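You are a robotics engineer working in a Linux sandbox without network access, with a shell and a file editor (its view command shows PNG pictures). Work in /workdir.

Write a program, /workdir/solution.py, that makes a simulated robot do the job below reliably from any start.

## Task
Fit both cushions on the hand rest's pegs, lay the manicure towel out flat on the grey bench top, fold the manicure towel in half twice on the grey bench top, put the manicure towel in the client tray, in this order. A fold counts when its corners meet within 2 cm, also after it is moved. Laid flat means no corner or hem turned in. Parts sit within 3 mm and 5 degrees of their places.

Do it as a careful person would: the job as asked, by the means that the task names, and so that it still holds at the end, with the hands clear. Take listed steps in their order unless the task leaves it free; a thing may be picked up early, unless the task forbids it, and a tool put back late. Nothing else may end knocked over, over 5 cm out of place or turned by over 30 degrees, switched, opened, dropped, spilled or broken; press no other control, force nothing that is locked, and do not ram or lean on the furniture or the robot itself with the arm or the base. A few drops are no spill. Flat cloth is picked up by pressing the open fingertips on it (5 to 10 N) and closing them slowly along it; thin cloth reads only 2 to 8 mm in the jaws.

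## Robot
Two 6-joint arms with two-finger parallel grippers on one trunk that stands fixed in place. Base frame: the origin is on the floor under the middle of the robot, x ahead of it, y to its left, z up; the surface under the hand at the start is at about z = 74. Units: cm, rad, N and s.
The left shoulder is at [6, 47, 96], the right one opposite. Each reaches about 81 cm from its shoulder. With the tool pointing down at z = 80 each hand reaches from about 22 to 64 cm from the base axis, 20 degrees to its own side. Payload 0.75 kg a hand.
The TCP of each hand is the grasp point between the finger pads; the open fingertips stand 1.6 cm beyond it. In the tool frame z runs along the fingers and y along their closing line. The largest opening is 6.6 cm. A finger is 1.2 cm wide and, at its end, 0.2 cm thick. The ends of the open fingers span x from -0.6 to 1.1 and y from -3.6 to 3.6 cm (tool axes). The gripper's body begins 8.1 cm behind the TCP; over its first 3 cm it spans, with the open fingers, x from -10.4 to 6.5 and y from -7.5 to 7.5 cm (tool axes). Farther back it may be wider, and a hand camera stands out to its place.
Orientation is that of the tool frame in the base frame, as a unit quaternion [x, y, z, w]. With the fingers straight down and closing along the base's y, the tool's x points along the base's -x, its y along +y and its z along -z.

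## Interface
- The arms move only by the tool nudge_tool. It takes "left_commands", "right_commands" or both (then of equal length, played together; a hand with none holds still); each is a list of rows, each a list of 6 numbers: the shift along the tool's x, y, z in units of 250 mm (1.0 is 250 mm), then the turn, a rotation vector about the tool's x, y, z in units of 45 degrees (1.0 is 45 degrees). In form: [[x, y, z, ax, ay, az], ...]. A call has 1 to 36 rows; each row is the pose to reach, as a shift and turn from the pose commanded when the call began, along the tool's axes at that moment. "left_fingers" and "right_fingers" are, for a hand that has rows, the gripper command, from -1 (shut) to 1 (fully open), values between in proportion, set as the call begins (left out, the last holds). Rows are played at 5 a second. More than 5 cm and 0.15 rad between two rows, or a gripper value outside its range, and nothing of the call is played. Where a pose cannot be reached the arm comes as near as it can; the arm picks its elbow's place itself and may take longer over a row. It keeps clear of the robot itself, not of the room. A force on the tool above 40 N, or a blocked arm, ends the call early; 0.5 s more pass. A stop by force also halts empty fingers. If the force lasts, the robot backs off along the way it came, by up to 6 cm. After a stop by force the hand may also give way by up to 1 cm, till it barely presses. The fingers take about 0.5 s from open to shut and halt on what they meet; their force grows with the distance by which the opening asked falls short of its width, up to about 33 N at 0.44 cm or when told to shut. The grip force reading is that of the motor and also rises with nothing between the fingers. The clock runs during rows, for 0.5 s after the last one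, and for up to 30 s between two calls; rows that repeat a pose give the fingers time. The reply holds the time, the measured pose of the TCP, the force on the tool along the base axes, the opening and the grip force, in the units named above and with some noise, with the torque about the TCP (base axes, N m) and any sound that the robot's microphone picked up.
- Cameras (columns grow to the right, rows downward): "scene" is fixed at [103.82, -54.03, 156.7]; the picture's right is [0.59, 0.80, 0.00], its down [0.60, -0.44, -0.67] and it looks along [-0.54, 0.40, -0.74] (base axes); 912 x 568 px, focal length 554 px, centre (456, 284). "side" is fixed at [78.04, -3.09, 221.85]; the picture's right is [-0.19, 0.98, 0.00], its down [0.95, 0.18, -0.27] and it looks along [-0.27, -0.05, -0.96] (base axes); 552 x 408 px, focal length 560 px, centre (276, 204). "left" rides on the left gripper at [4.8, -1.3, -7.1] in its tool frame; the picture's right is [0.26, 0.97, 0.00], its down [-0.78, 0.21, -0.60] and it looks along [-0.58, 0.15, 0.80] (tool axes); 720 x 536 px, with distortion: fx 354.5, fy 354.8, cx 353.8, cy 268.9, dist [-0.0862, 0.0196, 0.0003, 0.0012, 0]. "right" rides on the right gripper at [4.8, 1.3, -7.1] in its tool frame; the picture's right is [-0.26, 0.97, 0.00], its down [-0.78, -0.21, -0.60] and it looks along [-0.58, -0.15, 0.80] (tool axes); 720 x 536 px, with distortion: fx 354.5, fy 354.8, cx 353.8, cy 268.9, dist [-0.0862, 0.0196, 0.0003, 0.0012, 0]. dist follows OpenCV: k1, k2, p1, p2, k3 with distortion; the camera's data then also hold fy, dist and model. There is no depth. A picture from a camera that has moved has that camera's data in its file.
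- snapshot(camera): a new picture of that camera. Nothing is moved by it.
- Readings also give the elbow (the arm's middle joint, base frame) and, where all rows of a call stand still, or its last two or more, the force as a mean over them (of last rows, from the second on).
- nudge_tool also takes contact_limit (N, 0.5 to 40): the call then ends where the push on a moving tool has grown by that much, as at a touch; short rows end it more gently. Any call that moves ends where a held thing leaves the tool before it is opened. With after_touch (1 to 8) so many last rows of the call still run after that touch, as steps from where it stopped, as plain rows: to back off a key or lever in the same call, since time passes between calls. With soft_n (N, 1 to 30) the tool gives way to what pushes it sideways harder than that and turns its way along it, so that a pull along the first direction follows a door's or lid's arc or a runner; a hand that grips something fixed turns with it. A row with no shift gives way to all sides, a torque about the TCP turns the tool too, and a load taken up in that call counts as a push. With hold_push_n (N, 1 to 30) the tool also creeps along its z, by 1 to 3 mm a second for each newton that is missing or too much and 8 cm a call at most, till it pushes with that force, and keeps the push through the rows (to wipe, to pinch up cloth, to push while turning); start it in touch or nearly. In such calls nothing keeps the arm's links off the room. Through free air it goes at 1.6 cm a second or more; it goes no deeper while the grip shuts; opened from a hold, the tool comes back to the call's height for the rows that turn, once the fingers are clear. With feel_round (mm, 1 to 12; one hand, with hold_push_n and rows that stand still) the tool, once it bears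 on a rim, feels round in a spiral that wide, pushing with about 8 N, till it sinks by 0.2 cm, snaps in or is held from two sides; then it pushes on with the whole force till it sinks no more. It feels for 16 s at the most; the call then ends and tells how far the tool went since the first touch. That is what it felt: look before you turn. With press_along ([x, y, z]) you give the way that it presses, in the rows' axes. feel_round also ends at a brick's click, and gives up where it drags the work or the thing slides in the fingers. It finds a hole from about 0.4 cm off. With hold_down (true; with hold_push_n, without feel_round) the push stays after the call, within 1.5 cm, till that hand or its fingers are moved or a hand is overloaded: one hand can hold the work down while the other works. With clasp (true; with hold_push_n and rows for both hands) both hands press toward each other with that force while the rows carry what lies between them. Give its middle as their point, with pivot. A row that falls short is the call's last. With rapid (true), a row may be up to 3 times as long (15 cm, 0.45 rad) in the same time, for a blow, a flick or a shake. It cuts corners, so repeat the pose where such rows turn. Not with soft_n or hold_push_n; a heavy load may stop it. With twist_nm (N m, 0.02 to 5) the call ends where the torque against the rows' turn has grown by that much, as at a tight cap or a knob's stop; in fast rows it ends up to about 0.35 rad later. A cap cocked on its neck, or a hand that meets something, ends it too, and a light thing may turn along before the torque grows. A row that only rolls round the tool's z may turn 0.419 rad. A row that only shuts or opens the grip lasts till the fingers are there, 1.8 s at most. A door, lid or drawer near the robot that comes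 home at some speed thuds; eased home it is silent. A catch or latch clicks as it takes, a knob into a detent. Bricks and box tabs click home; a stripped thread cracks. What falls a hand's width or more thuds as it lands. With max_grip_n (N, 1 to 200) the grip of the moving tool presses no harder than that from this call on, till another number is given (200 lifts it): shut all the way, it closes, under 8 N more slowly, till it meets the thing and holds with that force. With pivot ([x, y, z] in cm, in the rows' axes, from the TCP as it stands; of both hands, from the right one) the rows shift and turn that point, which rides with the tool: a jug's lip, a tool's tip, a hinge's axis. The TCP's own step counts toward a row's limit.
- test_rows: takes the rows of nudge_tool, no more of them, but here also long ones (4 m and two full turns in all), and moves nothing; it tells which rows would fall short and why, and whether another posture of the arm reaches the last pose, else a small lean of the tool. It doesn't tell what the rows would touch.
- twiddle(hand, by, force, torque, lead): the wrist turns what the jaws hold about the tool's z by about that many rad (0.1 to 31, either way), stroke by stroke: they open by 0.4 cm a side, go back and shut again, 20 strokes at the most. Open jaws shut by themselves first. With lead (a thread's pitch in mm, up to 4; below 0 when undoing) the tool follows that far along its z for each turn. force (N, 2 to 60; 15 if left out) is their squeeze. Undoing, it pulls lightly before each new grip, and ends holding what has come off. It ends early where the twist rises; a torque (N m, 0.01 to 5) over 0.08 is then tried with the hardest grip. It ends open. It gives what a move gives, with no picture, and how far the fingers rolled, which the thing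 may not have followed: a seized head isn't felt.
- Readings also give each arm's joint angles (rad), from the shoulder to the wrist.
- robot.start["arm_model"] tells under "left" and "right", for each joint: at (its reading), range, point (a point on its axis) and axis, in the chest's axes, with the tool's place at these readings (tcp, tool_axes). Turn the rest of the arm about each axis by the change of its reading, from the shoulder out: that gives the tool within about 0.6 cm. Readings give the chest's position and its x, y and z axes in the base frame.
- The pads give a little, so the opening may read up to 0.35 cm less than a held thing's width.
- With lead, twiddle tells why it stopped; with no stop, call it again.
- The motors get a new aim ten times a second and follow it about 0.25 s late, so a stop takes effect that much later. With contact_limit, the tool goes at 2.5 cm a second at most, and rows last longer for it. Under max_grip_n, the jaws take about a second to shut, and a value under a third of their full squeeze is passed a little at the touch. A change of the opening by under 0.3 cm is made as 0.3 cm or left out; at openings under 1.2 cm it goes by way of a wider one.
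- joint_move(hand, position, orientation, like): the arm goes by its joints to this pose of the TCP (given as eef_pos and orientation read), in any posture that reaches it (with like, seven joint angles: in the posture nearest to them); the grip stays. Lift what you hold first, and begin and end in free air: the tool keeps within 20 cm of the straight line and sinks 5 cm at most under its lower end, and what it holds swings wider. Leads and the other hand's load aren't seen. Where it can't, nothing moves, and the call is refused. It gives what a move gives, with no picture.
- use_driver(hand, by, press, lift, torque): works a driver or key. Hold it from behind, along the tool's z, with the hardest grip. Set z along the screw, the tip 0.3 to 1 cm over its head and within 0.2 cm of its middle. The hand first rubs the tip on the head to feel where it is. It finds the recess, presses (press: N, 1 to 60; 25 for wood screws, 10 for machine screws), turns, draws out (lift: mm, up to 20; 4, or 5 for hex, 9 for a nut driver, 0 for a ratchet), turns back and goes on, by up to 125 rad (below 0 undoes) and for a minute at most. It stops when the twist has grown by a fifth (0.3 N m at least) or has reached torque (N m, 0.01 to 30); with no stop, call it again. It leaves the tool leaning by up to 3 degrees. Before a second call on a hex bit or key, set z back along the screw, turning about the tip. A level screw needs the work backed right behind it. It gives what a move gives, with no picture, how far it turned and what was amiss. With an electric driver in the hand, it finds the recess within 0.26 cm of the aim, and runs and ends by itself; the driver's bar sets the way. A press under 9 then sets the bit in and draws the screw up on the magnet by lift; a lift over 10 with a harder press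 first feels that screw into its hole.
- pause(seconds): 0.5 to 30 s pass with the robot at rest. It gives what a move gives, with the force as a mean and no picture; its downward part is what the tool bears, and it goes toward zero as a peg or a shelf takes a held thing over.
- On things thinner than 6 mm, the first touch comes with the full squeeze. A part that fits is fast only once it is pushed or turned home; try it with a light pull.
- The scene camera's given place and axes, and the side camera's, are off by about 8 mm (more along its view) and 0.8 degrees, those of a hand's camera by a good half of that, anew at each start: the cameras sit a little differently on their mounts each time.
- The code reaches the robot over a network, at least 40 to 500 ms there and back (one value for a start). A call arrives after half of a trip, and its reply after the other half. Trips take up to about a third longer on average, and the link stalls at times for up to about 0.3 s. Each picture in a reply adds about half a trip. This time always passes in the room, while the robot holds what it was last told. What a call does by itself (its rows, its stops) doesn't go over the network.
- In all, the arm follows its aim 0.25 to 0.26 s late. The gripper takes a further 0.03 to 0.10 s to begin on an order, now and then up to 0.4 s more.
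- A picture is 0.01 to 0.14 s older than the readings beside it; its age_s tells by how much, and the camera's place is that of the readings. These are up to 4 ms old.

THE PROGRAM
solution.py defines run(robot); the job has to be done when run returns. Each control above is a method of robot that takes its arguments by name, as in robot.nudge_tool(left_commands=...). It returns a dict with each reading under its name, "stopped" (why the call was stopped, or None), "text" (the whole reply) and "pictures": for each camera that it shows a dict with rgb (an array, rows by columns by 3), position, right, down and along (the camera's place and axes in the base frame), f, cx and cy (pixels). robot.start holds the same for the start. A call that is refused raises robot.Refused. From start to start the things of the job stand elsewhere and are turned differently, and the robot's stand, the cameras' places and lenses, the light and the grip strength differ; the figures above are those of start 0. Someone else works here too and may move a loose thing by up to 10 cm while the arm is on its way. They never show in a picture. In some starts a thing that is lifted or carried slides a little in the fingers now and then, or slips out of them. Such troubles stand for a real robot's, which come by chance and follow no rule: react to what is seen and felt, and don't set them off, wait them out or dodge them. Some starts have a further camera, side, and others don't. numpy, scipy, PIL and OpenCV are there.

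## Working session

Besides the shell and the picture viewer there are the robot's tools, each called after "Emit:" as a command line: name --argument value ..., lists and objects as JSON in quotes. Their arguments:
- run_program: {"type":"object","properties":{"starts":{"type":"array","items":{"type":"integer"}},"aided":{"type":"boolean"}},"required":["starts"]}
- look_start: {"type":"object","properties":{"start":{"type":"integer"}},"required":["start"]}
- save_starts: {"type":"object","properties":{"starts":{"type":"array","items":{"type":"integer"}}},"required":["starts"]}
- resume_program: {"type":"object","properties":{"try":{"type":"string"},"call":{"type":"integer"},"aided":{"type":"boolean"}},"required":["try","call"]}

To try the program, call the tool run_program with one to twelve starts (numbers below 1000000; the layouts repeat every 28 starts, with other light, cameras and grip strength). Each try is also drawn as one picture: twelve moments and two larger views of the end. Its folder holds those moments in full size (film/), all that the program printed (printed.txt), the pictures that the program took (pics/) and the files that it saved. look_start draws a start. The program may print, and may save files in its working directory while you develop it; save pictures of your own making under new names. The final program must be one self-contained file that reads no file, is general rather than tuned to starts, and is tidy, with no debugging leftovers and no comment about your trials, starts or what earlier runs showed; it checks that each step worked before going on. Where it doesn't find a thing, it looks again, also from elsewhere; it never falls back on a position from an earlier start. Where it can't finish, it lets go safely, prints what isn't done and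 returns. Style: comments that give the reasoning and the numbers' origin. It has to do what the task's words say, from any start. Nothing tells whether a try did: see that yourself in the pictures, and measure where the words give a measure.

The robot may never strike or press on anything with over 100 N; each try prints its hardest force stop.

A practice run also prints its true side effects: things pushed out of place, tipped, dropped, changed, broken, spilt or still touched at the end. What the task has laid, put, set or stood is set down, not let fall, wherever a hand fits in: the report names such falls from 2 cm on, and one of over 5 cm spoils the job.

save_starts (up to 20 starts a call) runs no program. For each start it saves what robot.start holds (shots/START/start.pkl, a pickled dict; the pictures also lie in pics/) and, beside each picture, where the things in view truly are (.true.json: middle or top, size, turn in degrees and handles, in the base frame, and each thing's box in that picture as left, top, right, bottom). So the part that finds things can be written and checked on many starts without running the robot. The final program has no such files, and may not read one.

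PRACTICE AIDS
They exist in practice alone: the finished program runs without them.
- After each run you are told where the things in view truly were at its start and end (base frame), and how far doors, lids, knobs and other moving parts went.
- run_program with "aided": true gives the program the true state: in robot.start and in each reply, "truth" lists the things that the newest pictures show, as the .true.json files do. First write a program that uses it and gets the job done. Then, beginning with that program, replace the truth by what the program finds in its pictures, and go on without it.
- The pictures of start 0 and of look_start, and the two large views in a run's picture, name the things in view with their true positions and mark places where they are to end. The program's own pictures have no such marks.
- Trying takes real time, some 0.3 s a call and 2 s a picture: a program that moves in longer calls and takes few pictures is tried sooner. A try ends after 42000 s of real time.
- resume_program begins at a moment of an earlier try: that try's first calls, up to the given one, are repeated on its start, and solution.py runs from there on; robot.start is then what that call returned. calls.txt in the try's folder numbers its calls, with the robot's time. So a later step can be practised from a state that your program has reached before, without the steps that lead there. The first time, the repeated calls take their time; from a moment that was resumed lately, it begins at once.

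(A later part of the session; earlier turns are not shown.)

```bash
cd /workdir; cat src/60_survey.py src/70_cushions.py
```

```text
# ---------------------------------------------------------------- finding things

SEARCH_AREA = (np.array([18.0, -75.0]), np.array([75.0, 62.0]))    # what the hands can reach


def blobs(view, kind, height):
    """Patches of a material in the search area: contour, its place on the bench and area."""
    found = []
    for contour in view.contours(kind):
        points = view.on_plane(contour, height)
        if ((points > SEARCH_AREA[0] - 5) & (points < SEARCH_AREA[1] + 5)).all():
            found.append((contour, points, cv2.contourArea(points.astype(np.float32))))
    return found


def oblong(points):
    """Place (x, y, yaw of the long side) and size of the smallest rectangle round points."""
    middle, size, degrees = cv2.minAreaRect(np.asarray(points, np.float32))
    yaw = np.radians(degrees) + (np.pi / 2 if size[1] > size[0] else 0)
    return np.array([*middle, wrap(yaw, np.pi)]), np.array(sorted(size, reverse=True))


def views_from_anywhere(rig):
    """The fixed cameras' views, then hand cameras' views from place after place."""
    for camera in rig.fixed_cameras:
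        yield rig.look(camera)
    for x, y in ((42, 25), (42, -25), (50, 8), (50, -8), (50, 40), (50, -45)):
        hand = "left" if y > 0 else "right"
        rig.park([other(hand)])
        rig.rise([hand], 14)
        heading = angle_of(np.array([x, y]) - rig.arms[hand].shoulder[:2]) / 2
        rig.travel({hand: rig.gaze(hand, at_height((x, y), 0), heading, -0.1, 36)},
                   grips={hand: MAX_OPENING})
        yield rig.look(hand)


def find_rest(views):
    """A rough place of the hand rest from the first view that shows most of it."""
    for view in views:
        for _, points, area in sorted(blobs(view, "brass", PLATE_TOP - 0.5), key=lambda b: -b[2]):
            place, size = oblong(points)
            if area > 55 and 14 < size[0] < 25 and size[1] < 13:
                return place
    raise Failed("the hand rest is not to be seen")


def rest_edges(rig, view):
    """Edge points of the brass near the rest's place, but for those next to a cushion."""
    middle = rig.values["rest"][:2]
    contours = [contour for contour, points, area in blobs(view, "brass", PLATE_TOP - 0.5)
                if norm(points.mean(0) - middle) < 13 and area > 1]
    return view.edge_points("brass", contours, hiding="cushion")


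def sight_rest(rig, view):
    """Add what a view shows of the rest's outline to the calibration."""
    points = rest_edges(rig, view)
    if len(points) > 30:
        rig.sightings.append(rig.sighting(view, "rest", REST_SHAPE, points))
    return len(points) > 30


def rest_offset(rig, view):
    """How many cm the rest in a view sticks out of its expected outline; None if it is hidden.

    Edges inside that outline tell nothing: glare on the brass, or the hand before it, makes them.
    """
    points = rest_edges(rig, view)
    if len(points) < 30:
        return None
    misfit = rig.sighting(view, "rest", REST_SHAPE, points)[1](rig.values, 4)
    distance = norm(view.pose.p - at_height(rig.values["rest"], PLATE_TOP))
    return np.percentile(misfit, 80) * distance / 355


def track_rest(rig, views):
    """Fit the rest's place anew, for it stands loose; whether the views agree with it."""
    edges = [(view, rest_edges(rig, view)) for view in views]
    terms = [rig.sighting(view, "rest", REST_SHAPE, points) for view, points in edges if len(points) > 30]
    before = rig.values["rest"]  # DEBUG
    robust_fit(terms, rig.values, {"rest": (rig.values["rest"], PLACE_PRIOR)}, SCALES)
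    offsets = [offset for offset in (rest_offset(rig, view) for view in views) if offset is not None]
    log("track", rig.values["rest"] - before, offsets)  # DEBUG
    return bool(offsets) and max(offsets) < 0.4


def sight_fingertips(rig, hand, views):
    """Add the open fingertips' outline, which tells how the camera sits on the hand.

    The fingers are dark in every view, shadows only in some.
    """
    view, mount = views[0], rig.arms[hand].mount
    brightest = np.max([v.brightness for v in views], axis=0)
    local = mount.inverse().apply(grid([TIP[0]], [-MAX_OPENING / 2, MAX_OPENING / 2], [TIP[2]]))
    tips = local[:, :2] / local[:, 2:] * view.focal + view.centre
    contours = cv2.findContours((brightest < 90).astype(np.uint8), cv2.RETR_EXTERNAL,
                                cv2.CHAIN_APPROX_NONE)[0]
    points = np.concatenate([snap_to_edge(c[:, 0].astype(float), -brightest)[0]
                             for c in contours if len(c) > 300])
    points = view.ideal(points[norm(points[:, None] - tips).min(1) < 90][::3])
    rig.sightings.append(([hand], lambda values, scale: outline_misfit(
        FINGERTIP_SHAPE, (mount @ small_pose(values[hand])).inverse(), points, 5)))


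def seat_frame(rig):
    """The rest's middle on the plate, and the heading along it away from the left arm."""
    x, y, yaw = rig.values["rest"]
    away = angle_of(np.array([x, y]) - rig.arms["left"].shoulder[:2])
    return at_height((x, y), PLATE_TOP), away + wrap(yaw - away, np.pi)


def study_rest(rig, hand, stations):
    """Look at the rest from (heading, lean in degrees, distance), as near to that as is easy."""
    arm, views = rig.arms[hand], []
    for heading, lean, distance in stations:
        middle = at_height(rig.values["rest"][:2], PLATE_TOP)
        poses = (rig.gaze(hand, middle, heading, np.radians(lean + more), distance + 0.4 * more)
                 for more in range(0, 40, 5))
        pose = next((p for p in poses if arm.ease(p) > 0.4 and p.apply(TIP)[2] > BENCH_Z + 11
                     and p.p[0] > 24), None)
        if pose is None:
            continue
        rig.travel({hand: pose})
        views.append(rig.look(hand))
        if sight_rest(rig, views[-1]) and len(views) == 1:
            rig.refit((25, 9))
    if len(views) < 3:
        raise Failed(f"the {hand} hand cannot get a view of the hand rest")
    return views


def calibrate(rig):
    """Find the rest, and fit the errors of both arms and all cameras to its known outline."""
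    rig.add_thing("rest", find_rest(chain(rig.first_views, views_from_anywhere(rig))))
    rig.park(["right"])
    along = seat_frame(rig)[1]
    # Views from all round tell the wrist's errors from the camera's; the last ones are in the
    # posture that fits the cushions, where the errors matter most.
    stations = [(90, 0, 28), (135, 0, 28), (170, 0, 25), (90, 20, 30), (60, -18, 27),
                (0, 0, 25), (-30, 5, 25), (0, 20, 24)]
    views = study_rest(rig, "left", [(along + np.radians(a), b, c) for a, b, c in stations])
    sight_fingertips(rig, "left", views + [v for v in rig.first_views if v.camera == "left"])
    rig.refit()
    for back in (8.0, 1.0):
        middle, along = seat_frame(rig)
        pose = tip_pose(middle + np.r_[-back * direction(along), 5.5], tool_axes(along, 0.35))
        if rig.arms["left"].ease(pose) > 0:
            rig.travel({"left": pose})
            sight_rest(rig, rig.look("left"))
    rig.park(["left"])
    across = angle_of(rig.values["rest"][:2] - rig.arms["right"].shoulder[:2])
    stations = [(0, 10, 38), (25, 0, 32), (0, -5, 30), (-22, 5, 34), (15, 25, 48)]
    views = study_rest(rig, "right", [(across + np.radians(a), b, c) for a, b, c in stations])
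    sight_fingertips(rig, "right", views + [v for v in rig.first_views if v.camera == "right"])
    rig.park(["right"])
    for camera in rig.fixed_cameras:
        sight_rest(rig, rig.look(camera))
    rig.refit()


# ---------------------------------------------------------------- the cushions

GRIP_HEIGHT = 1.3       # fingertips over a cushion's underside: on its straight sides
HELD_WIDTH = (3.6, 5.4)     # what the jaws read on a cushion; it gives by about 0.9
CUSHION_HALF = (CUSHION[0] / 2, CUSHION[1] / 2)
CARRY_HEIGHT = PLATE_TOP + PEG_HEIGHT + GRIP_HEIGHT + 2.0
SEATS = (1, -1)         # the far one first, so that the hand need not reach over a cushion

HELD_BIAS = 0.13        # a squeezed cushion's outline puts it this much too near the camera
# The holes catch the pegs from about 1.5 mm off: aim at the middle, then on rings that far apart.
PECKS = [np.zeros(2)] * 2 + [radius * direction(2 * np.pi * (k * 3 % count) / count)
                             for radius, count in ((0.15, 7), (0.3, 10)) for k in range(count)]

# How far a pose may differ from the guess: shift, turn, and the share of the width.
STANDING = np.array([5.0, 5.0, 0.3, 0.01, 0.01, 0.5, 0.01])
HELD = np.array([0.6, 0.2, 0.3, 0.01, 0.06, 0.03, 0.2])     # it can slide and swing in the jaws
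SEATED = np.array([0.5, 0.5, 1.0, 0.05, 0.1, 0.05, 0.01])


def rest_obstacle(rig, height=PLATE_TOP + CUSHION[2]):
    return rig.values["rest"], REST_HALF, height


def seat_pose(rig, seat):
    """Where a cushion's underside belongs; seat +1 is the one farther from the left arm."""
    middle, along = seat_frame(rig)
    return Pose(middle + np.r_[seat * SEAT_OFFSET * direction(along), 0], about_z(along))


def spot_cushions(rig, view, seated):
    """Rough places of the loose cushions in a view, best seen first."""
    places = []
    for contour, points, area in sorted(blobs(view, "cushion", CUSHION[2] / 2), key=lambda b: -b[2]):
        raised = view.on_plane(contour, PLATE_TOP + CUSHION[2] / 2).mean(0)
        # One shows as 45 to 75 cm2; two that merge in this view as twice that.
        if 18 < area < 100 and all(norm(raised - seat_pose(rig, s).p[:2]) > 3 for s in seated):
            places.append(oblong(points)[0])
    return places


def nearest_green(view, cushion):
    """The green patch that is nearest to where a cushion would show, in a list if there is one."""
    target = tuple(view.pixels(cushion.apply([0, 0, CUSHION[2] / 2]))[0])
    contours = [c for c in view.contours("cushion") if len(c) > 100]
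    return sorted(contours, key=lambda c: cv2.pointPolygonTest(c.astype(np.float32), target, True))[-1:]


def fit_cushion_outline(view, guess, spread, others=()):
    """A cushion's pose from its outline near a guess, and the misfit in pixels.

    Edge points that may belong to other cushions, given by their poses, are left out.
    """
    points = view.edge_points("cushion", nearest_green(view, guess))
    in_camera = view.pose.inverse() @ guess
    for pose in others:
        own = np.maximum(outline_misfit(CUSHION_SHAPE, in_camera, points, 9), 6)
        points = points[outline_misfit(CUSHION_SHAPE, view.pose.inverse() @ pose, points, 9) > own]
    if len(points) < 40:
        return guess, np.inf

    def misfit(values, scale):
        change = values["change"]
        shape = [CUSHION_SHAPE[0] * [1, 1 + change[6], 1]]
        return outline_misfit(shape, in_camera @ small_pose(change[:6]), points, scale)
    values = {"change": np.zeros(7)}
    robust_fit([(["change"], misfit)], values, {"change": (0, spread)}, (25, 6, 2))
    return guess @ small_pose(values["change"][:6]), np.percentile(np.abs(misfit(values, 2)), 65)


def measure_standing(view, guess, others):
    """The pose of the cushion that stands near a guess, whose turn may be far off."""
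    guesses = [guess] + [flat_pose(oblong(view.on_plane(c, CUSHION[2] / 2))[0])
                         for c in nearest_green(view, guess)]
    for turn in (0, np.pi / 3, -np.pi / 3):
        for start in guesses:
            pose, misfit = fit_cushion_outline(view, start @ flat_pose([0, 0, turn], 0), STANDING, others)
            if misfit < 2.5 and abs(pose.p[2] - BENCH_Z) < 0.8:
                return flat_pose([*pose.p[:2], angle_of(pose.R[:, 0])], pose.p[2])
    raise Failed("no upright cushion is where it was seen")


def measure_held(rig, view, held, seated):
    """The held cushion's pose in the tool frame."""
    if rig.arms["left"].opening < HELD_WIDTH[0]:
        raise Failed("the cushion has slipped out of the fingers")
    tool = rig.pose("left")
    pose, misfit = fit_cushion_outline(view, tool @ held, HELD, [seat_pose(rig, s) for s in seated])
    if misfit > 8:
        raise Failed("the cushion is not to be seen in the fingers")
    return tool.inverse() @ pose


def plan_cushion_grip(rig, cushion, seat, obstacles):
    """The grip that suits both a cushion's place and its seat: score, tool pose, held pose."""
    arm, options = rig.arms["left"], []
    for turn in (0, np.pi):
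        turned = cushion @ flat_pose([0, 0, turn], 0)
        for lean in np.radians([20, 10, 30, 0, 40]):
            held = tip_pose(GRIP_HEIGHT * UP, tool_axes(0, lean)).inverse()
            grip, seated = turned @ held.inverse(), seat_pose(rig, seat) @ held.inverse()
            ease = min(arm.ease(pose.shifted(lift * UP))
                       for pose, lift in ((grip, 0), (grip, 11), (seated, 0), (seated, 5)))
            room = clearance(grip, MAX_OPENING, obstacles)
            options.append((min(ease, 0.6) + min(room, 1.5) / 2 - 0.3 * abs(lean - 0.33)
                            - 9 * (ease < 0), grip, held))
    return max(options, key=lambda option: option[0])


def grip_cushion(rig, grip):
    """From over a cushion, come down round it and shut the jaws."""
    rig.settle("left", grip.shifted(3.0 * UP), 0.15)
    rig.move("left", grip, speed=1.0)
    rig.settle("left", grip, 0.15)
    rig.grip("left", 0)
    if not HELD_WIDTH[0] < rig.arms["left"].opening < HELD_WIDTH[1]:
        raise Failed(f"the jaws closed to {rig.arms['left'].opening} cm, not on the cushion")


def pick_cushion(rig, seat, seated, setbacks):
    """Find a loose cushion and grip it; its pose in the tool frame.

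    After each setback the other one is taken, and first looked at from another side.
    """
    places = next(filter(None, (spot_cushions(rig, v, seated) for v in views_from_anywhere(rig))), None)
    if places is None:
        raise Failed("no loose cushion is to be seen")

    def plan(cushion, place):
        obstacles = [(p, CUSHION_HALF, CUSHION[2]) for p in places if p is not place]
        obstacles.append(rest_obstacle(rig, PLATE_TOP + (CUSHION[2] if seated else PEG_HEIGHT)))
        return plan_cushion_grip(rig, cushion, seat, obstacles)
    place = sorted(places, key=lambda p: -plan(flat_pose(p), p)[0])[setbacks % len(places)]
    cushion = flat_pose(place)
    others = [flat_pose(p) for p in places if p is not place] + [seat_pose(rig, s) for s in seated]
    rig.rise(["left"], 12)
    heading = bearing(rig, "left", place) + 0.6 * (setbacks % 3)
    rig.travel({"left": rig.gaze("left", cushion.p + 2 * UP, heading, 0, 26)},
               grips={"left": MAX_OPENING})
    # Each look is closer than the last, and shows whether somebody has moved it meanwhile.
    for lift in (9.0, 3.4, None):
        before, cushion = cushion, measure_standing(rig.look("left"), cushion, others)
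        score, grip, held = plan(cushion, place)
        if score < -5:
            raise Failed("the cushion is out of reach")
        if lift is not None:
            rig.travel({"left": grip.shifted(lift * UP)})
    if norm(cushion.p - before.p) > 1.5:
        raise Failed("the cushion has been moved")
    grip_cushion(rig, grip)
    return held


def peck(rig, home):
    """Lower the held cushion onto the pegs with a few newtons; whether it went over them.

    Nothing slides while it bears, so the loose rest is not dragged.
    """
    rig.settle("left", home.shifted((PEG_HEIGHT + 1.0) * UP), 0.25)
    rig.settle("left", home.shifted((PEG_HEIGHT + 0.4) * UP), 0.08)
    over = rig.pose("left").p - home.p  # DEBUG
    rig.move("left", home.shifted(-0.2 * UP), speed=0.35, pressing=True)
    down = rig.pose("left").p - home.p  # DEBUG
    if PEG_HEIGHT - 0.45 < rig.pose("left").p[2] - home.p[2] < PEG_HEIGHT - 0.05:
        # The pegs' chamfers have caught the holes' rims: a wiggle breaks the friction there.
        rig.play({"left": [Pose(home.p - 0.4 * UP, about_z(turn) @ home.R)
                           for turn in np.repeat([0.04, -0.04, 0.04, -0.04, 0], 2)]}, pressing=True)
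    log("  over", over, "down", down, "then", rig.pose("left").p - home.p, rig.robot.n, rig.arms["left"].force)  # DEBUG
    return rig.pose("left").p[2] - home.p[2] < PEG_HEIGHT - 0.45


def push_on_pegs(rig, seat, held, seated, setbacks):
    """Carry the held cushion over its pegs, find them and press it home."""
    rig.rise(["left"], GRIP_HEIGHT + 1.2, speed=1.0)
    held = measure_held(rig, rig.look("left"), held, [])
    rig.rise(["left"], CARRY_HEIGHT + (CUSHION[2] - PEG_HEIGHT if seated else 0))
    over = seat_pose(rig, seat) @ held.inverse()
    rig.travel({"left": over.shifted((rig.pose("left").p[2] - over.p[2]) * UP)})
    for count, offset in enumerate(PECKS):
        target = seat_pose(rig, seat) @ flat_pose([*(offset - [HELD_BIAS, 0]), 0], 0)
        rig.move("left", (target @ held.inverse()).shifted((PEG_HEIGHT + 1.0) * UP), speed=1.5)
        if count % 3 == 0:
            view = rig.look("left")
            held = measure_held(rig, view, held, seated)
            offsets = [rest_offset(rig, v) or 0 for v in (view, rig.look("scene"))]
            log("rest offsets", offsets)  # DEBUG
            if max(offsets) > 0.9 + setbacks:   # an alarm that keeps coming is a false one
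                raise Failed("the hand rest has been moved")
        home = target @ held.inverse()
        if not peck(rig, home):
            continue
        # The arm gives by 1 cm for 5 to 15 N, by its posture.
        rig.play({"left": [home.shifted(-depth * UP) for depth in (0.6, 0.9, 1.2, 1.2, 1.2, 0.7, 0.2)]},
                 pressing=True)
        held = measure_held(rig, rig.look("left"), held, seated)
        gap = (rig.pose("left") @ held).p[2] - target.p[2]
        log("in grip", (rig.pose("left") @ held).p - target.p, "pecks", count + 1)  # DEBUG
        if gap < -0.8:
            raise Failed("the hand rest is not under the cushion")
        if gap < 0.5:
            return
    raise Failed("the cushion does not go onto its pegs")


def fit_cushion(rig, seat, seated, setbacks):
    """Fit one cushion, or else set it down again where it was taken from."""
    held = pick_cushion(rig, seat, seated, setbacks)
    taken_at = rig.pose("left")
    try:
        push_on_pegs(rig, seat, held, seated, setbacks)
    except MISHAPS:
        if rig.arms["left"].opening > HELD_WIDTH[0]:
            rig.rise(["left"], CARRY_HEIGHT + CUSHION[2], speed=1.5)
            rig.travel({"left": taken_at.shifted((rig.pose("left").p[2] - taken_at.p[2]) * UP)})
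            rig.move("left", taken_at, speed=1.0)
        raise
    finally:
        rig.grip("left", MAX_OPENING)
        rig.rise(["left"], 14, speed=1.5)


def view_rest(rig):
    """The left hand's views of the rest, along it and from the side."""
    middle, along = seat_frame(rig)
    rig.rise(["left"], 14)
    views = []
    for heading in (along, along + np.pi / 2):
        poses = (rig.gaze("left", middle, heading, np.radians(lean), 26) for lean in (10, 20, 0, 30))
        pose = max(poses, key=lambda p: min(rig.arms["left"].ease(p), 0.5) - 9 * (p.p[0] < 22))
        rig.travel({"left": pose}, grips={"left": MAX_OPENING})
        views.append(rig.look("left"))
    return views


def seated_cushions(rig):
    """The seats that bear a cushion within the task's 3 mm and 5 degrees."""
    views = view_rest(rig)
    if not track_rest(rig, views):
        rig.park(["left"])
        rig.values["rest"] = find_rest(views_from_anywhere(rig))
        views = view_rest(rig)
        if not track_rest(rig, views):
            raise Failed("the hand rest's outline is not to be made out")
    seated = []
    for seat in SEATS:
        pose, misfit = fit_cushion_outline(views[-1], seat_pose(rig, seat), SEATED,
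                                           [seat_pose(rig, -seat)])
        off = seat_pose(rig, seat).inverse() @ pose
        log("seat", seat, off.p, np.degrees(rotvec(off.R)), misfit)  # DEBUG
        # On its pegs it cannot be aside, so only height and tilt are judged closely.
        if misfit < 4 and norm(off.p[:2]) < 1.0 and off.p[2] < 0.3 and norm(rotvec(off.R)) < 0.087:
            seated.append(seat)
    return seated


def fit_cushions(rig):
    seated, setbacks = [], 0
    for _ in range(9):
        try:
            fit_cushion(rig, next(s for s in SEATS if s not in seated), seated, setbacks)
            setbacks = 0
        except MISHAPS as trouble:
            print("Trying again:", trouble)
            setbacks += 1
        seated = seated_cushions(rig)
        if len(seated) == len(SEATS):
            return
    raise Failed(f"only {len(seated)} of the two cushions could be fitted")
```

```bash
cd /workdir; cat src/87_fold.py src/88_tray.py; cat dev/mock2.py
```

```text
# ---------------------------------------------------------------- folding
#
# Both hands pinch the line of a fold at its ends and lift it, so that the halves hang side by
# side with their hems level; then the doubled cloth is laid down like a single sheet.

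# Pulled taut in the second fold, the outer layer creeps toward the open side by 0.5 cm or more.
# So the first fold is made this far beyond the middle, which leaves it short by twice as much.
FOLD_LEAD = 0.25
STRIP_HALF = np.array([7.1, TOWEL_LONG / 2])
PACKET_HALF = np.array([7.15, TOWEL_LONG / 4])
STRIP_SPOTS = {"left": -5.8, "right": 5.25}     # 1.3 cm inside the fold, 1.1 inside the upper hem
TOW_INSET, TOW_TILT = 1.4, 0.52     # the grip on the last fold: how far inside it, and its tilt
RAIL = grid([-3, 3], [-7.5, 7.5], [-8.1])  # the widest part of a gripper, which carries its fingers


def fold_stations(rig, pinches, yaw, width):
    """A function for both hands' poses round a middle, the pinched line lying across `yaw`.

    Each tool may tip about that line, which does not change its pinch: by `tilt`, or as
    near to that as the arm reaches with the gripper's body clear of the bench.
    """
    def station(xy, height, yaw=yaw, tilt=0, to_line=about_z(-yaw)):
        poses = {}
        for hand, pose in pinches.items():
            arm = rig.arms[hand]
            point = at_height(xy + side(hand) * width / 2 * direction(yaw + np.pi / 2), height)
            options = [tip_pose(point, about_z(yaw) @ about_y(-angle) @ to_line @ pose.R)
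                       for angle in np.radians(sorted(range(-66, 67, 3), key=lambda a: abs(a - tilt)))]
            options = [p for p in options if p.apply(RAIL)[:, 2].min() > BENCH_Z + 1]
            enough = min(0.3, max(map(arm.ease, options)) - 0.05)
            poses[hand] = next(p for p in options if arm.ease(p) > enough)
        return poses
    return station


def lift_fold(rig, pinches, yaw, height, pull):
    """Lift the pinched line and pull it taut; the function for its stations."""
    middle = (rig.tips("left") + rig.tips("right"))[:2] / 2
    width = norm(pinches["left"].apply(TIP) - pinches["right"].apply(TIP))
    loose = fold_stations(rig, pinches, yaw, width)
    carry(rig, [loose(middle, 4), loose(middle, height - 1)], 1.5)
    carry(rig, [fold_stations(rig, pinches, yaw, width + pull)(middle, height)], 0.5)
    rig.hold(HANDS, 3)
    tw(rig, "  hanging")  # DEBUG
    check_hold(rig, HANDS)
    return fold_stations(rig, pinches, yaw, span(rig))


def strip_pinches(place, lean):
    """The poses that pinch a strip across its middle: left at the fold, right at the hems.

    The hands stand back to back, 10 degrees apart so that their cameras clear each other.
    """
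    spots = {hand: at_height(placed(place, np.array([x, 0])), 0) for hand, x in STRIP_SPOTS.items()}
    return {"left": tip_pose(spots["left"], tool_axes(place[2] + np.pi, -lean - np.radians(10))),
            "right": tip_pose(spots["right"], tool_axes(place[2], lean))}


def best_strip_pinches(rig, place):
    """The poses for pinching a strip that are the easiest and most upright, and their score."""
    options = []
    for lean in np.radians([-5, 0, -10, 5, 10, 15, 20]):
        poses = strip_pinches(place, lean)
        # A command that presses lies about 1 cm nearer to the robot's stand than the tool.
        eases = [rig.arms[hand].ease(poses[hand].shifted([x, 0, 0])) for hand in HANDS for x in (0, -1)]
        options.append((min(0.4, *eases) - 0.8 * max(lean, 0), poses))
    return max(options, key=lambda option: option[0])


def place_for_strip(rig, room):
    """Where the strip is best pinched.  That leaves little choice: a gripper has to fit in
    between it and the robot, and both hands have to reach its middle nearly upright.
    """
    middles = grid(np.arange(max(room.edge + 0.8, 29), max(room.edge + 2, 36), 0.4) + STRIP_HALF[0],
                   np.arange(room.sheet[1], -2, 0.6))
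    middles = middles[(middles + STRIP_HALF + [1.3, 0.8] < room.rest).any(1)]
    if not len(middles):
        raise Failed("the hand rest leaves no room for folding")
    middle = max(middles, key=lambda xy: best_strip_pinches(rig, np.r_[xy, 0])[0] - 0.01 * xy[1])
    log("  strip at", middle - [STRIP_HALF[0], 0], "ease %.2f" % best_strip_pinches(rig, np.r_[middle, 0])[0], "lean %.0f" % np.degrees(np.arcsin(best_strip_pinches(rig, np.r_[middle, 0])[1]["right"].R[0, 2])))  # DEBUG
    return np.r_[middle, 0]


def first_fold(rig, room, sheet, edges):
    """Fold the flat towel along its length; the strip, its fold toward the robot."""
    place = place_for_strip(rig, room)
    for _ in range(3):
        pinches = pinch_sheet(rig, {hand: refit_patch(sheet, edges[hand]) for hand in HANDS}, FOLD_LEAD)
        if holds(rig, HANDS):
            break
        unpinch(rig, HANDS, EDGE_OPENING)
        sheet, edges, curls = survey_sheet(rig, sheet.place)
        if curls != []:
            raise Failed("a missed pinch has rumpled the towel")
    else:
        raise Failed("the fingers do not get hold of the flat towel")
    station = lift_fold(rig, pinches, sheet.place[2], 18, pull=1.2)
    end = np.array([place[0] - STRIP_HALF[0] + 1.2, room.sheet[1]])
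    lay(rig, lambda distance, height: station(end + [distance, 0], height, 0), 12.2, ramp=10)
    if place[1] > end[1] + 0.3:     # there it has to be drawn, as the rest is in the way of the lay
        carry(rig, [station(np.array([end[0], place[1]]), 0.8, 0)], 1.2)
    release(rig, HANDS)
    return survey_strip(rig, place)


def survey_strip(rig, place):
    strip = survey_patch(rig, place, STRIP_HALF, 25, 0.3)[0]
    tw(rig, "strip")  # DEBUG
    # Hems that miss each other by 2 cm make the strip 1 cm wider.
    if abs(strip.half[0] - STRIP_HALF[0]) > 0.5 or abs(strip.half[1] - STRIP_HALF[1]) > 0.7 or strip.flaw > 1.5:
        raise Failed("the first fold's corners do not meet")
    return strip


def pinch_strip(rig, strip):
    """Pinch both layers of the strip across its middle."""
    ease, pinches = best_strip_pinches(rig, strip.place)
    log("  ease %.2f" % ease, [rig.arms[h].ease(pinches[h]) for h in HANDS])  # DEBUG
    # The left hand goes first: where both lean toward the robot, it stands under the right one.
    rig.travel({"left": pinches["left"].shifted(4 * UP), "right": pinches["right"].shifted([0, -16, 10])},
               grips={hand: EDGE_OPENING for hand in HANDS}, max_grip_n=33)
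    press(rig, "left", pinches["left"])
    rig.move("right", pinches["right"].shifted([0.7, 0, 4]))
    press(rig, "right", pinches["right"])
    # Closed half way, the fingers push up both layers in a hump.  Closing on along the bench
    # would squeeze the lower one out again, so the right hand first rises by a few mm.
    rig.hold(HANDS, 4, {hand: 2.0 for hand in HANDS}, max_grip_n=12)
    hover(rig, "right", 0.45)
    shut(rig, HANDS)


def second_fold(rig, strip):
    """Fold the strip across its length; the packet's place, its last fold to the right."""
    pinch_strip(rig, strip)
    tw(rig, "  pinched")  # DEBUG
    if not holds(rig, HANDS):   # the other hand's ridge would stay in the strip, so no second try
        raise Failed("the fingers do not get hold of the once folded towel")
    upright = strip_pinches(strip.place, np.radians(-3))
    station = lift_fold(rig, upright, strip.place[2] + np.pi / 2, 24, pull=1.3)
    # Nearer than x = 38.3 the left gripper would come too close to the robot's stand.
    end = np.array([max(strip.place[0], 38.3), strip.place[1] - 10.5])
    lay(rig, lambda distance, height: station(end + [0, distance], height, np.pi / 2, tilt=38),
        18.6, ramp=11, over=1.2, end=1.0)
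    release(rig, HANDS)
    part_hands(rig)
    rig.park(["left"])
    return smooth_packet(rig, np.r_[end + [0, PACKET_HALF[1] - 1.3], 0])


def fold_pose(xy, height, yaw):
    """The right hand astride the last fold of a packet, its fingers tilted toward the hems."""
    return tip_pose(at_height(xy, height), about_z(yaw) @ about_x(TOW_TILT) @ tool_axes(0))


def grip_fold(rig, place):
    """Grip the middle of a packet's last fold, which stands up in a ridge; the packet's place.

    The fingertips stay 1 cm over the bench and so leave the layers under them alone.
    """
    for opening in (3.8, 4.8):
        spot = placed(place, np.array([0, -7]))
        edge = towel_edge(look_down(rig, {"right": (spot, place[2])}, 26)["right"], 0.8)
        place = fit_patch(edge, place, PACKET_HALF, spread=0.1).place
        tw(rig, "packet before grip")  # DEBUG
        pose = fold_pose(placed(place, np.array([0, TOW_INSET - PACKET_HALF[1]])), 1.15, place[2])
        rig.travel({"right": pose.shifted(-5 * pose.R[:, 2])}, grips={"right": opening}, max_grip_n=33)
        rig.settle("right", pose.shifted(-2 * pose.R[:, 2]), 0.2)
        rig.move("right", pose, speed=0.5)
        rig.hold(["right"], 3, {"right": 0}, max_grip_n=33)
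        log("  gripped", rig.tips("right") - pose.apply(TIP), rig.arms["right"].opening)  # DEBUG
        if holds(rig, ["right"]):
            return place
        release(rig, ["right"])
    raise Failed("the fingers do not get hold of the folded towel")


def smooth_packet(rig, place):
    """Draw the packet out from under the left fingertips, which levels its layers; its new place.

    Laid down, the outer layer is slack along the open side, so one fingertip runs 1.2 cm inside
    that edge.  They begin 8.5 cm before the hems, and the arms give way by up to 2.5 cm.
    """
    place = grip_fold(rig, place)
    spot = placed(place, PACKET_HALF - [1.2 + MAX_OPENING / 2, 8.5])
    pose = level_pose(rig, "left", spot, place[2] - np.pi / 2, MAX_OPENING, lean=0.6, stiffness=5)
    log("  smooth lean %.0f" % np.degrees(np.arccos(-pose.R[2, 2])), pose.R[:, 1], rig.arms["left"].ease(pose), clearance(pose, MAX_OPENING, [rest_obstacle(rig)]))  # DEBUG
    rig.travel({"left": pose.shifted(9 * UP)})
    rig.settle("left", pose.shifted(2 * UP), 0.3)
    rig.move("left", pose.shifted(0.9 * UP), speed=0.4)
    bear(rig, "left", pose.apply(TIP), force=5, rows=8)
    way = 11 * direction(place[2] - np.pi / 2)
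    rig.move("right", fold_pose(rig.tips("right")[:2] + way, 1.3, place[2]), speed=0.8)
    check_hold(rig, ["right"])
    rig.rise(["left"], 6, speed=1.0)
    release(rig, ["right"])
    rig.park(["left"])
    return place + np.r_[way, 0]


def survey_packet(rig, place, floor):
    """The twice folded towel, with the distance between its corners for its flaw.

    Corners that miss each other make steps in the outline; the outermost points toward
    either side of the diagonal are the two that lie farthest apart.
    """
    outward = bearing(rig, "right", place)
    heading = outward + wrap(place[2] - outward, np.pi)
    spot = placed(place, np.array([0, 3])) - 2 * direction(heading)
    edge = towel_edge(look_down(rig, {"right": (spot, heading)}, 38)["right"], floor + 0.4)
    packet = fit_patch(edge, place, PACKET_HALF)
    near = edge[norm(edge - corner_of(packet, 1, 1)) < 5]
    if len(near) < 20 or np.abs(packet.half - PACKET_HALF).max() > 0.7 or packet.flaw > 1.7:
        tw(rig, "packet bad")  # DEBUG
        raise Failed("the towel's layers do not lie on each other")
    ends = [near[np.argmax(near @ direction(packet.place[2] + angle))] for angle in np.radians([17, 73])]
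    tw(rig, "packet est %.2f" % norm(ends[0] - ends[1]))  # DEBUG
    return packet._replace(flaw=norm(ends[0] - ends[1]))


def check_corners(packet, limit):
    if packet.flaw > limit:
        raise Failed(f"the folded towel's corners lie {packet.flaw:.1f} cm apart")


# ---------------------------------------------------------------- into the tray

def draw_in(rig, place, tray):
    """Draw the packet over the rim by its fold, low, so that its layers never hang apart.

    It swings in behind the hand like a trailer, about a point 13 cm back on its middle line,
    and the hand turns along with it.  Returns where it should then lie.
    """
    start = rig.tips("right")[:2]
    trailing = angle_of(start - tray[:2])
    for _ in range(4):  # the end depends on how the packet arrives, and that on the end
        end = tray[:2] - (PACKET_HALF[1] - TOW_INSET) * direction(trailing)
        length, axle, poses = norm(end - start), start + 13 * direction(place[2] + np.pi / 2), []
        for gone in np.linspace(0, length, int(length / 2)):
            xy = start + gone * unit(end - start)
            trailing = angle_of(axle - xy)
            axle = xy + 13 * direction(trailing)
            height = min(1.3 + 0.45 * gone, TRAY_RIM + 2.4, 1.5 + 0.75 * (length - gone))
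            poses.append(fold_pose(xy, height, trailing - np.pi / 2))
    log("  draw", end, "yaw", np.degrees(wrap(trailing - tray[2], np.pi)), min(rig.arms["right"].ease(p) for p in poses))  # DEBUG
    rig.move("right", *poses, speed=2)
    check_hold(rig, ["right"])
    return np.r_[tray[:2], trailing - np.pi / 2]


def put_in_tray(rig, room, packet):
    """Bring the packet into the tray and see that it lies inside; the packet there."""
    move_tray(rig, room, lambda: room.tray_aside, 3.0)
    place = draw_in(rig, grip_fold(rig, packet.place), room.tray)
    release(rig, ["right"])
    tw(rig, "drawn")  # DEBUG
    packet = survey_packet(rig, place, TRAY_FLOOR)
    room.tray, expected = None, room.tray   # the towel may have drawn it along
    locate_tray(rig, room, expected)
    corners = np.array([corner_of(packet, x, y) for x, y in grid([-1, 1], [-1, 1])])
    log("  inside", box_distance(unplaced(room.tray, corners), TRAY_HALF))  # DEBUG
    if box_distance(unplaced(room.tray, corners), TRAY_HALF).max() > 0.3:
        raise Failed("the towel lies on the tray's rim")
    return packet


# scripted kinematic check of the whole towel pipeline over the layouts
import sys,os,pickle,glob,json,numpy as np,cv2,inspect,time
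from scipy.spatial.transform import Rotation as Ro
os.makedirs('/tmp/mock',exist_ok=True); os.chdir('/tmp/mock')
src=''.join(open(f).read() for f in sorted(glob.glob('/workdir/src/[1-9]*.py')))
def one(s,upper,verbose=False,curly=False):
    G={'__name__':'sol'}; exec(compile(src,'solution.py','exec'),G); globals().update({k:v for k,v in G.items() if k[0]!='_'})
    st=pickle.load(open(f'/workdir/shots/{s}/start.pkl','rb')); T={}
    for f in glob.glob(f'/workdir/shots/{s}/pics/*.true.json'):
        for t in json.load(open(f))['things']: T[t['name']]=t
    mid=lambda t:np.array(t.get('centre',t.get('middle'))[:2]); 
    rest=np.r_[mid(T['hand rest']),np.pi/2]; x0=round(rest[0]-25)
    T.setdefault('client tray',dict(centre=[x0+20,rest[1]-34.5-33],yaw=20))
    yk=[k for k in T['client tray'] if 'yaw' in k or 'turn' in k][0]
    S=dict(tray=np.r_[mid(T['client tray']),wrap(np.radians(T['client tray'][yk]),np.pi)],heap=mid(T['manicure towel']),n=0); notes={}
    def note(k,v):
        st_=[f.function for f in inspect.stack(0) if f.filename=='solution.py' and f.function not in('send','play','follow','move','travel','carry','do_towel','spread','<lambda>','<dictcomp>','hold')]
        k=k+' '+'<'.join(st_[:3]); notes[k]=min(notes.get(k,9),v)
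    class M:
        Refused=type('Refused',(Exception,),{})
        def __init__(s):
            s.start=st; s.t=0; s.n=0; s.op={'left':6.6,'right':6.6}; s.arm={h:Arm(h,st) for h in s.op}; s.cmd={h:s.arm[h].read for h in s.op}; s.shut={}
        def reply(s):
            r=dict(time=s.t,stopped=None,text='')
            for h in s.op: r.update({h+'_eef_pos':s.cmd[h].p.tolist(),h+'_orientation':Ro.from_matrix(s.cmd[h].R).as_quat().tolist(),h+'_opening':max(s.op[h],.45),h+'_wrist_force':[0,0,0]})
            return r
        def nudge_tool(s,**a):
            s.n+=1; P={}
            for h in s.op:
                rows=a.get(h+'_commands')
                if rows is None: continue
                assert 1<=len(rows)<=36; r=np.array([[0]*6]+rows,float); k=3 if a.get('rapid') else 1
                assert np.linalg.norm(np.diff(r[:,:3],axis=0),axis=1).max()*25<=5*k,('row shift',h)
                Rs=Ro.from_rotvec(r[:,3:]*np.pi/4); assert (Rs[:-1].inv()*Rs[1:]).magnitude().max()<=.15*k,('row turn',h)
                P[h]=[s.cmd[h]@Pose(x[:3]*25,R.as_matrix()) for x,R in zip(r[1:],Rs[1:])]; n=len(rows)
                if h+'_fingers' in a: s.op[h]=(a[h+'_fingers']+1)*3.3
                q=np.array([s.arm[h].joints(p) for p in [s.cmd[h]]+P[h]])
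                if abs(np.diff(q,axis=0)).max()>.5: note('jump '+h,-abs(np.diff(q,axis=0)).max())
                s.cmd[h]=P[h][-1]
                for p in P[h][::2]+P[h][-1:]:
                    e=s.arm[h].ease(p); pts=p.apply(hand_points(s.op[h])); cross=np.r_[grid([-3,0,3],np.linspace(-7.5,7.5,7),[-8.1]),grid(np.linspace(-10.4,6.5,8),[-3,0,3],[-8.1]),hand_points(s.op[h])[56:]]; c=box_distance(flat_pose(rest).inverse().apply(p.apply(cross)),[8.8,2.6,8.6]).min()
                    if e<-0.05: note('ease '+h,e)
                    if c<.7: note('rest '+h,c)
                    if pts[:,0].max()>x0+56: note('wall '+h,x0+58-pts[:,0].max())
                    if p.p[0]<21.5: note('trunk '+h,p.p[0]-22)
                    if p.apply(cross[:45])[:,2].min()<75: note('bench '+h,p.apply(cross[:45])[:,2].min()-74)
            for i in range(0,n,2):
                a_,b_=(P[h][i] if h in P else s.cmd[h] for h in HANDS)
                if norm(a_.p-b_.p)<30:
                    box=grid(np.linspace(-10.4,6.5,6),np.linspace(-7.5,7.5,5),[-8.1,-12]); d=box_distance((a_.inverse()@b_).apply(box)-[-1.95,0,-12],[8.45,7.5,4]).min()
                    if d<0.1: note('hands',d)
            s.t+=.2*n+.8; return s.reply()
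        def snapshot(s,camera): s.t+=.4; return dict(s.reply(),pictures={camera:None})
    m=M(); rig=Rig(m)
    for h in HANDS: rig.values[h+' joints']*=0
    rig.values['rest']=rest
    class V: camera='scene'
    G['Rig'].look=lambda self,c:(m.snapshot(c),V)[1]
    G.update(log=(print if verbose else lambda *a:print(*a) if 'strip at' in str(a[0]) else 0),tw=lambda *a:0,checkpoint=lambda *a,**k:0,start_over=lambda *a:1/0)
    G['find_bench_edge']=lambda rig:x0
    G['spot_tray']=lambda v:S['tray']; G['measure_tray']=lambda v,p:S['tray'].copy()
    tr=G['tray_route']
    def tray_route(rig,tray,goal,cloth): r=tr(rig,tray,goal,cloth); S['tray']=goal.copy(); return r
    G['tray_route']=tray_route
    def spots(v,mg):
        if inspect.stack(0)[2].function=='pinch_heap' and inspect.stack(0)[1].frame.f_locals['hand']=='right': h=S['heap']; S['heap']=np.array([room.lane,-4]); return h+grid([-4,0,4],[-4,0,4])
        return S['heap']+grid([-4,0,4],[-4,0,4])
    G['towel_spots']=spots
    def edge(v,h=0):
        if inspect.stack(0)[1].function=='dip': S['n']+=1; return np.tile(rig.tips('left')[:2]-[1,16],(30,1))
        if inspect.stack(0)[1].function=='survey_packet': return np.tile(placed(inspect.stack(0)[1].frame.f_locals['place'],PACKET_HALF),(30,1))
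        return np.zeros((30,2))
    G['gap_under']=lambda v,t:rig.tips('left')[2]-74-[22,31,39,43,43][S['n']]; G['near_corners']=lambda e:({h:Patch(S['pl'],SHEET_HALF,0) for h in HANDS},S['k']!=1 or not curly); G['towel_edge']=edge; G['find_tip']=lambda p,n,w:n; G['fit_patch']=lambda p,pl,h,**k:Patch(np.array(pl),np.array(h),0)
    G['find_flaps']=lambda rig,v:[Tip((rig.tips('left')+rig.tips('right'))[:2]/2+[20.5,8.5*side(h)],.18*side(h)) for h in HANDS[::-1]]; G['upper_flap']=lambda *a:upper
    S['w']=[40.5,34,36,36,36,36]
    def stretch(rig):
        by=S['w'].pop(0)-span(rig); way=unit(rig.tips("left")-rig.tips("right")); carry(rig,[{h:rig.pose(h).shifted(side(h)*by/2*way) for h in HANDS}],.3)
    G['stretch']=stretch
    S['k']=0
    def survey_sheet(rig,place,**k):
        sh,ed=G['survey_patch'](rig,place,SHEET_HALF,30,.2); S['k']+=1; S['pl']=place
        cu=[Curl(h,Tip(corner_of(sh,x,side(h)),np.arctan2(side(h),x)),1.2) for h in HANDS for x in (-1,1)]
        return sh,ed,[None,cu,cu[1:2],None,[],[]][S['k']-1] if curly else [None,[]][S['k']-1]
    G['survey_sheet']=survey_sheet
    un=G['uncurl']
    def uncurl(rig,c):
        r=un(rig,c)
        if not r: note('no uncurl %s %.0f'%(c.hand,np.degrees(c.tip.outward)),0)
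        return r
    G['uncurl']=uncurl
    rig.park(); room=Room(rig); t0=time.process_time()
    try: G['put_tray_back'](rig,room,G['do_towel'](rig,room)); rig.park(); res='ok'
    except ZeroDivisionError as e: res='FAILED '+repr(e.__context__)+' '+'<'.join(f.name for f in __import__('traceback').extract_tb(e.__context__.__traceback__)[::-1][:4])
    print(s,upper,'x0',x0,'yb %.0f'%(rest[1]-34.5),res,'sim %.0f calls %d cpu %.0f'%(m.t,m.n,time.process_time()-t0))
    for k,v in notes.items(): print('     %.2f'%v,k)
for a in sys.argv[1:]:
    one(int(a.rstrip('lvc')),'left' if 'l' in a else 'right','v' in a,'c' in a)
```

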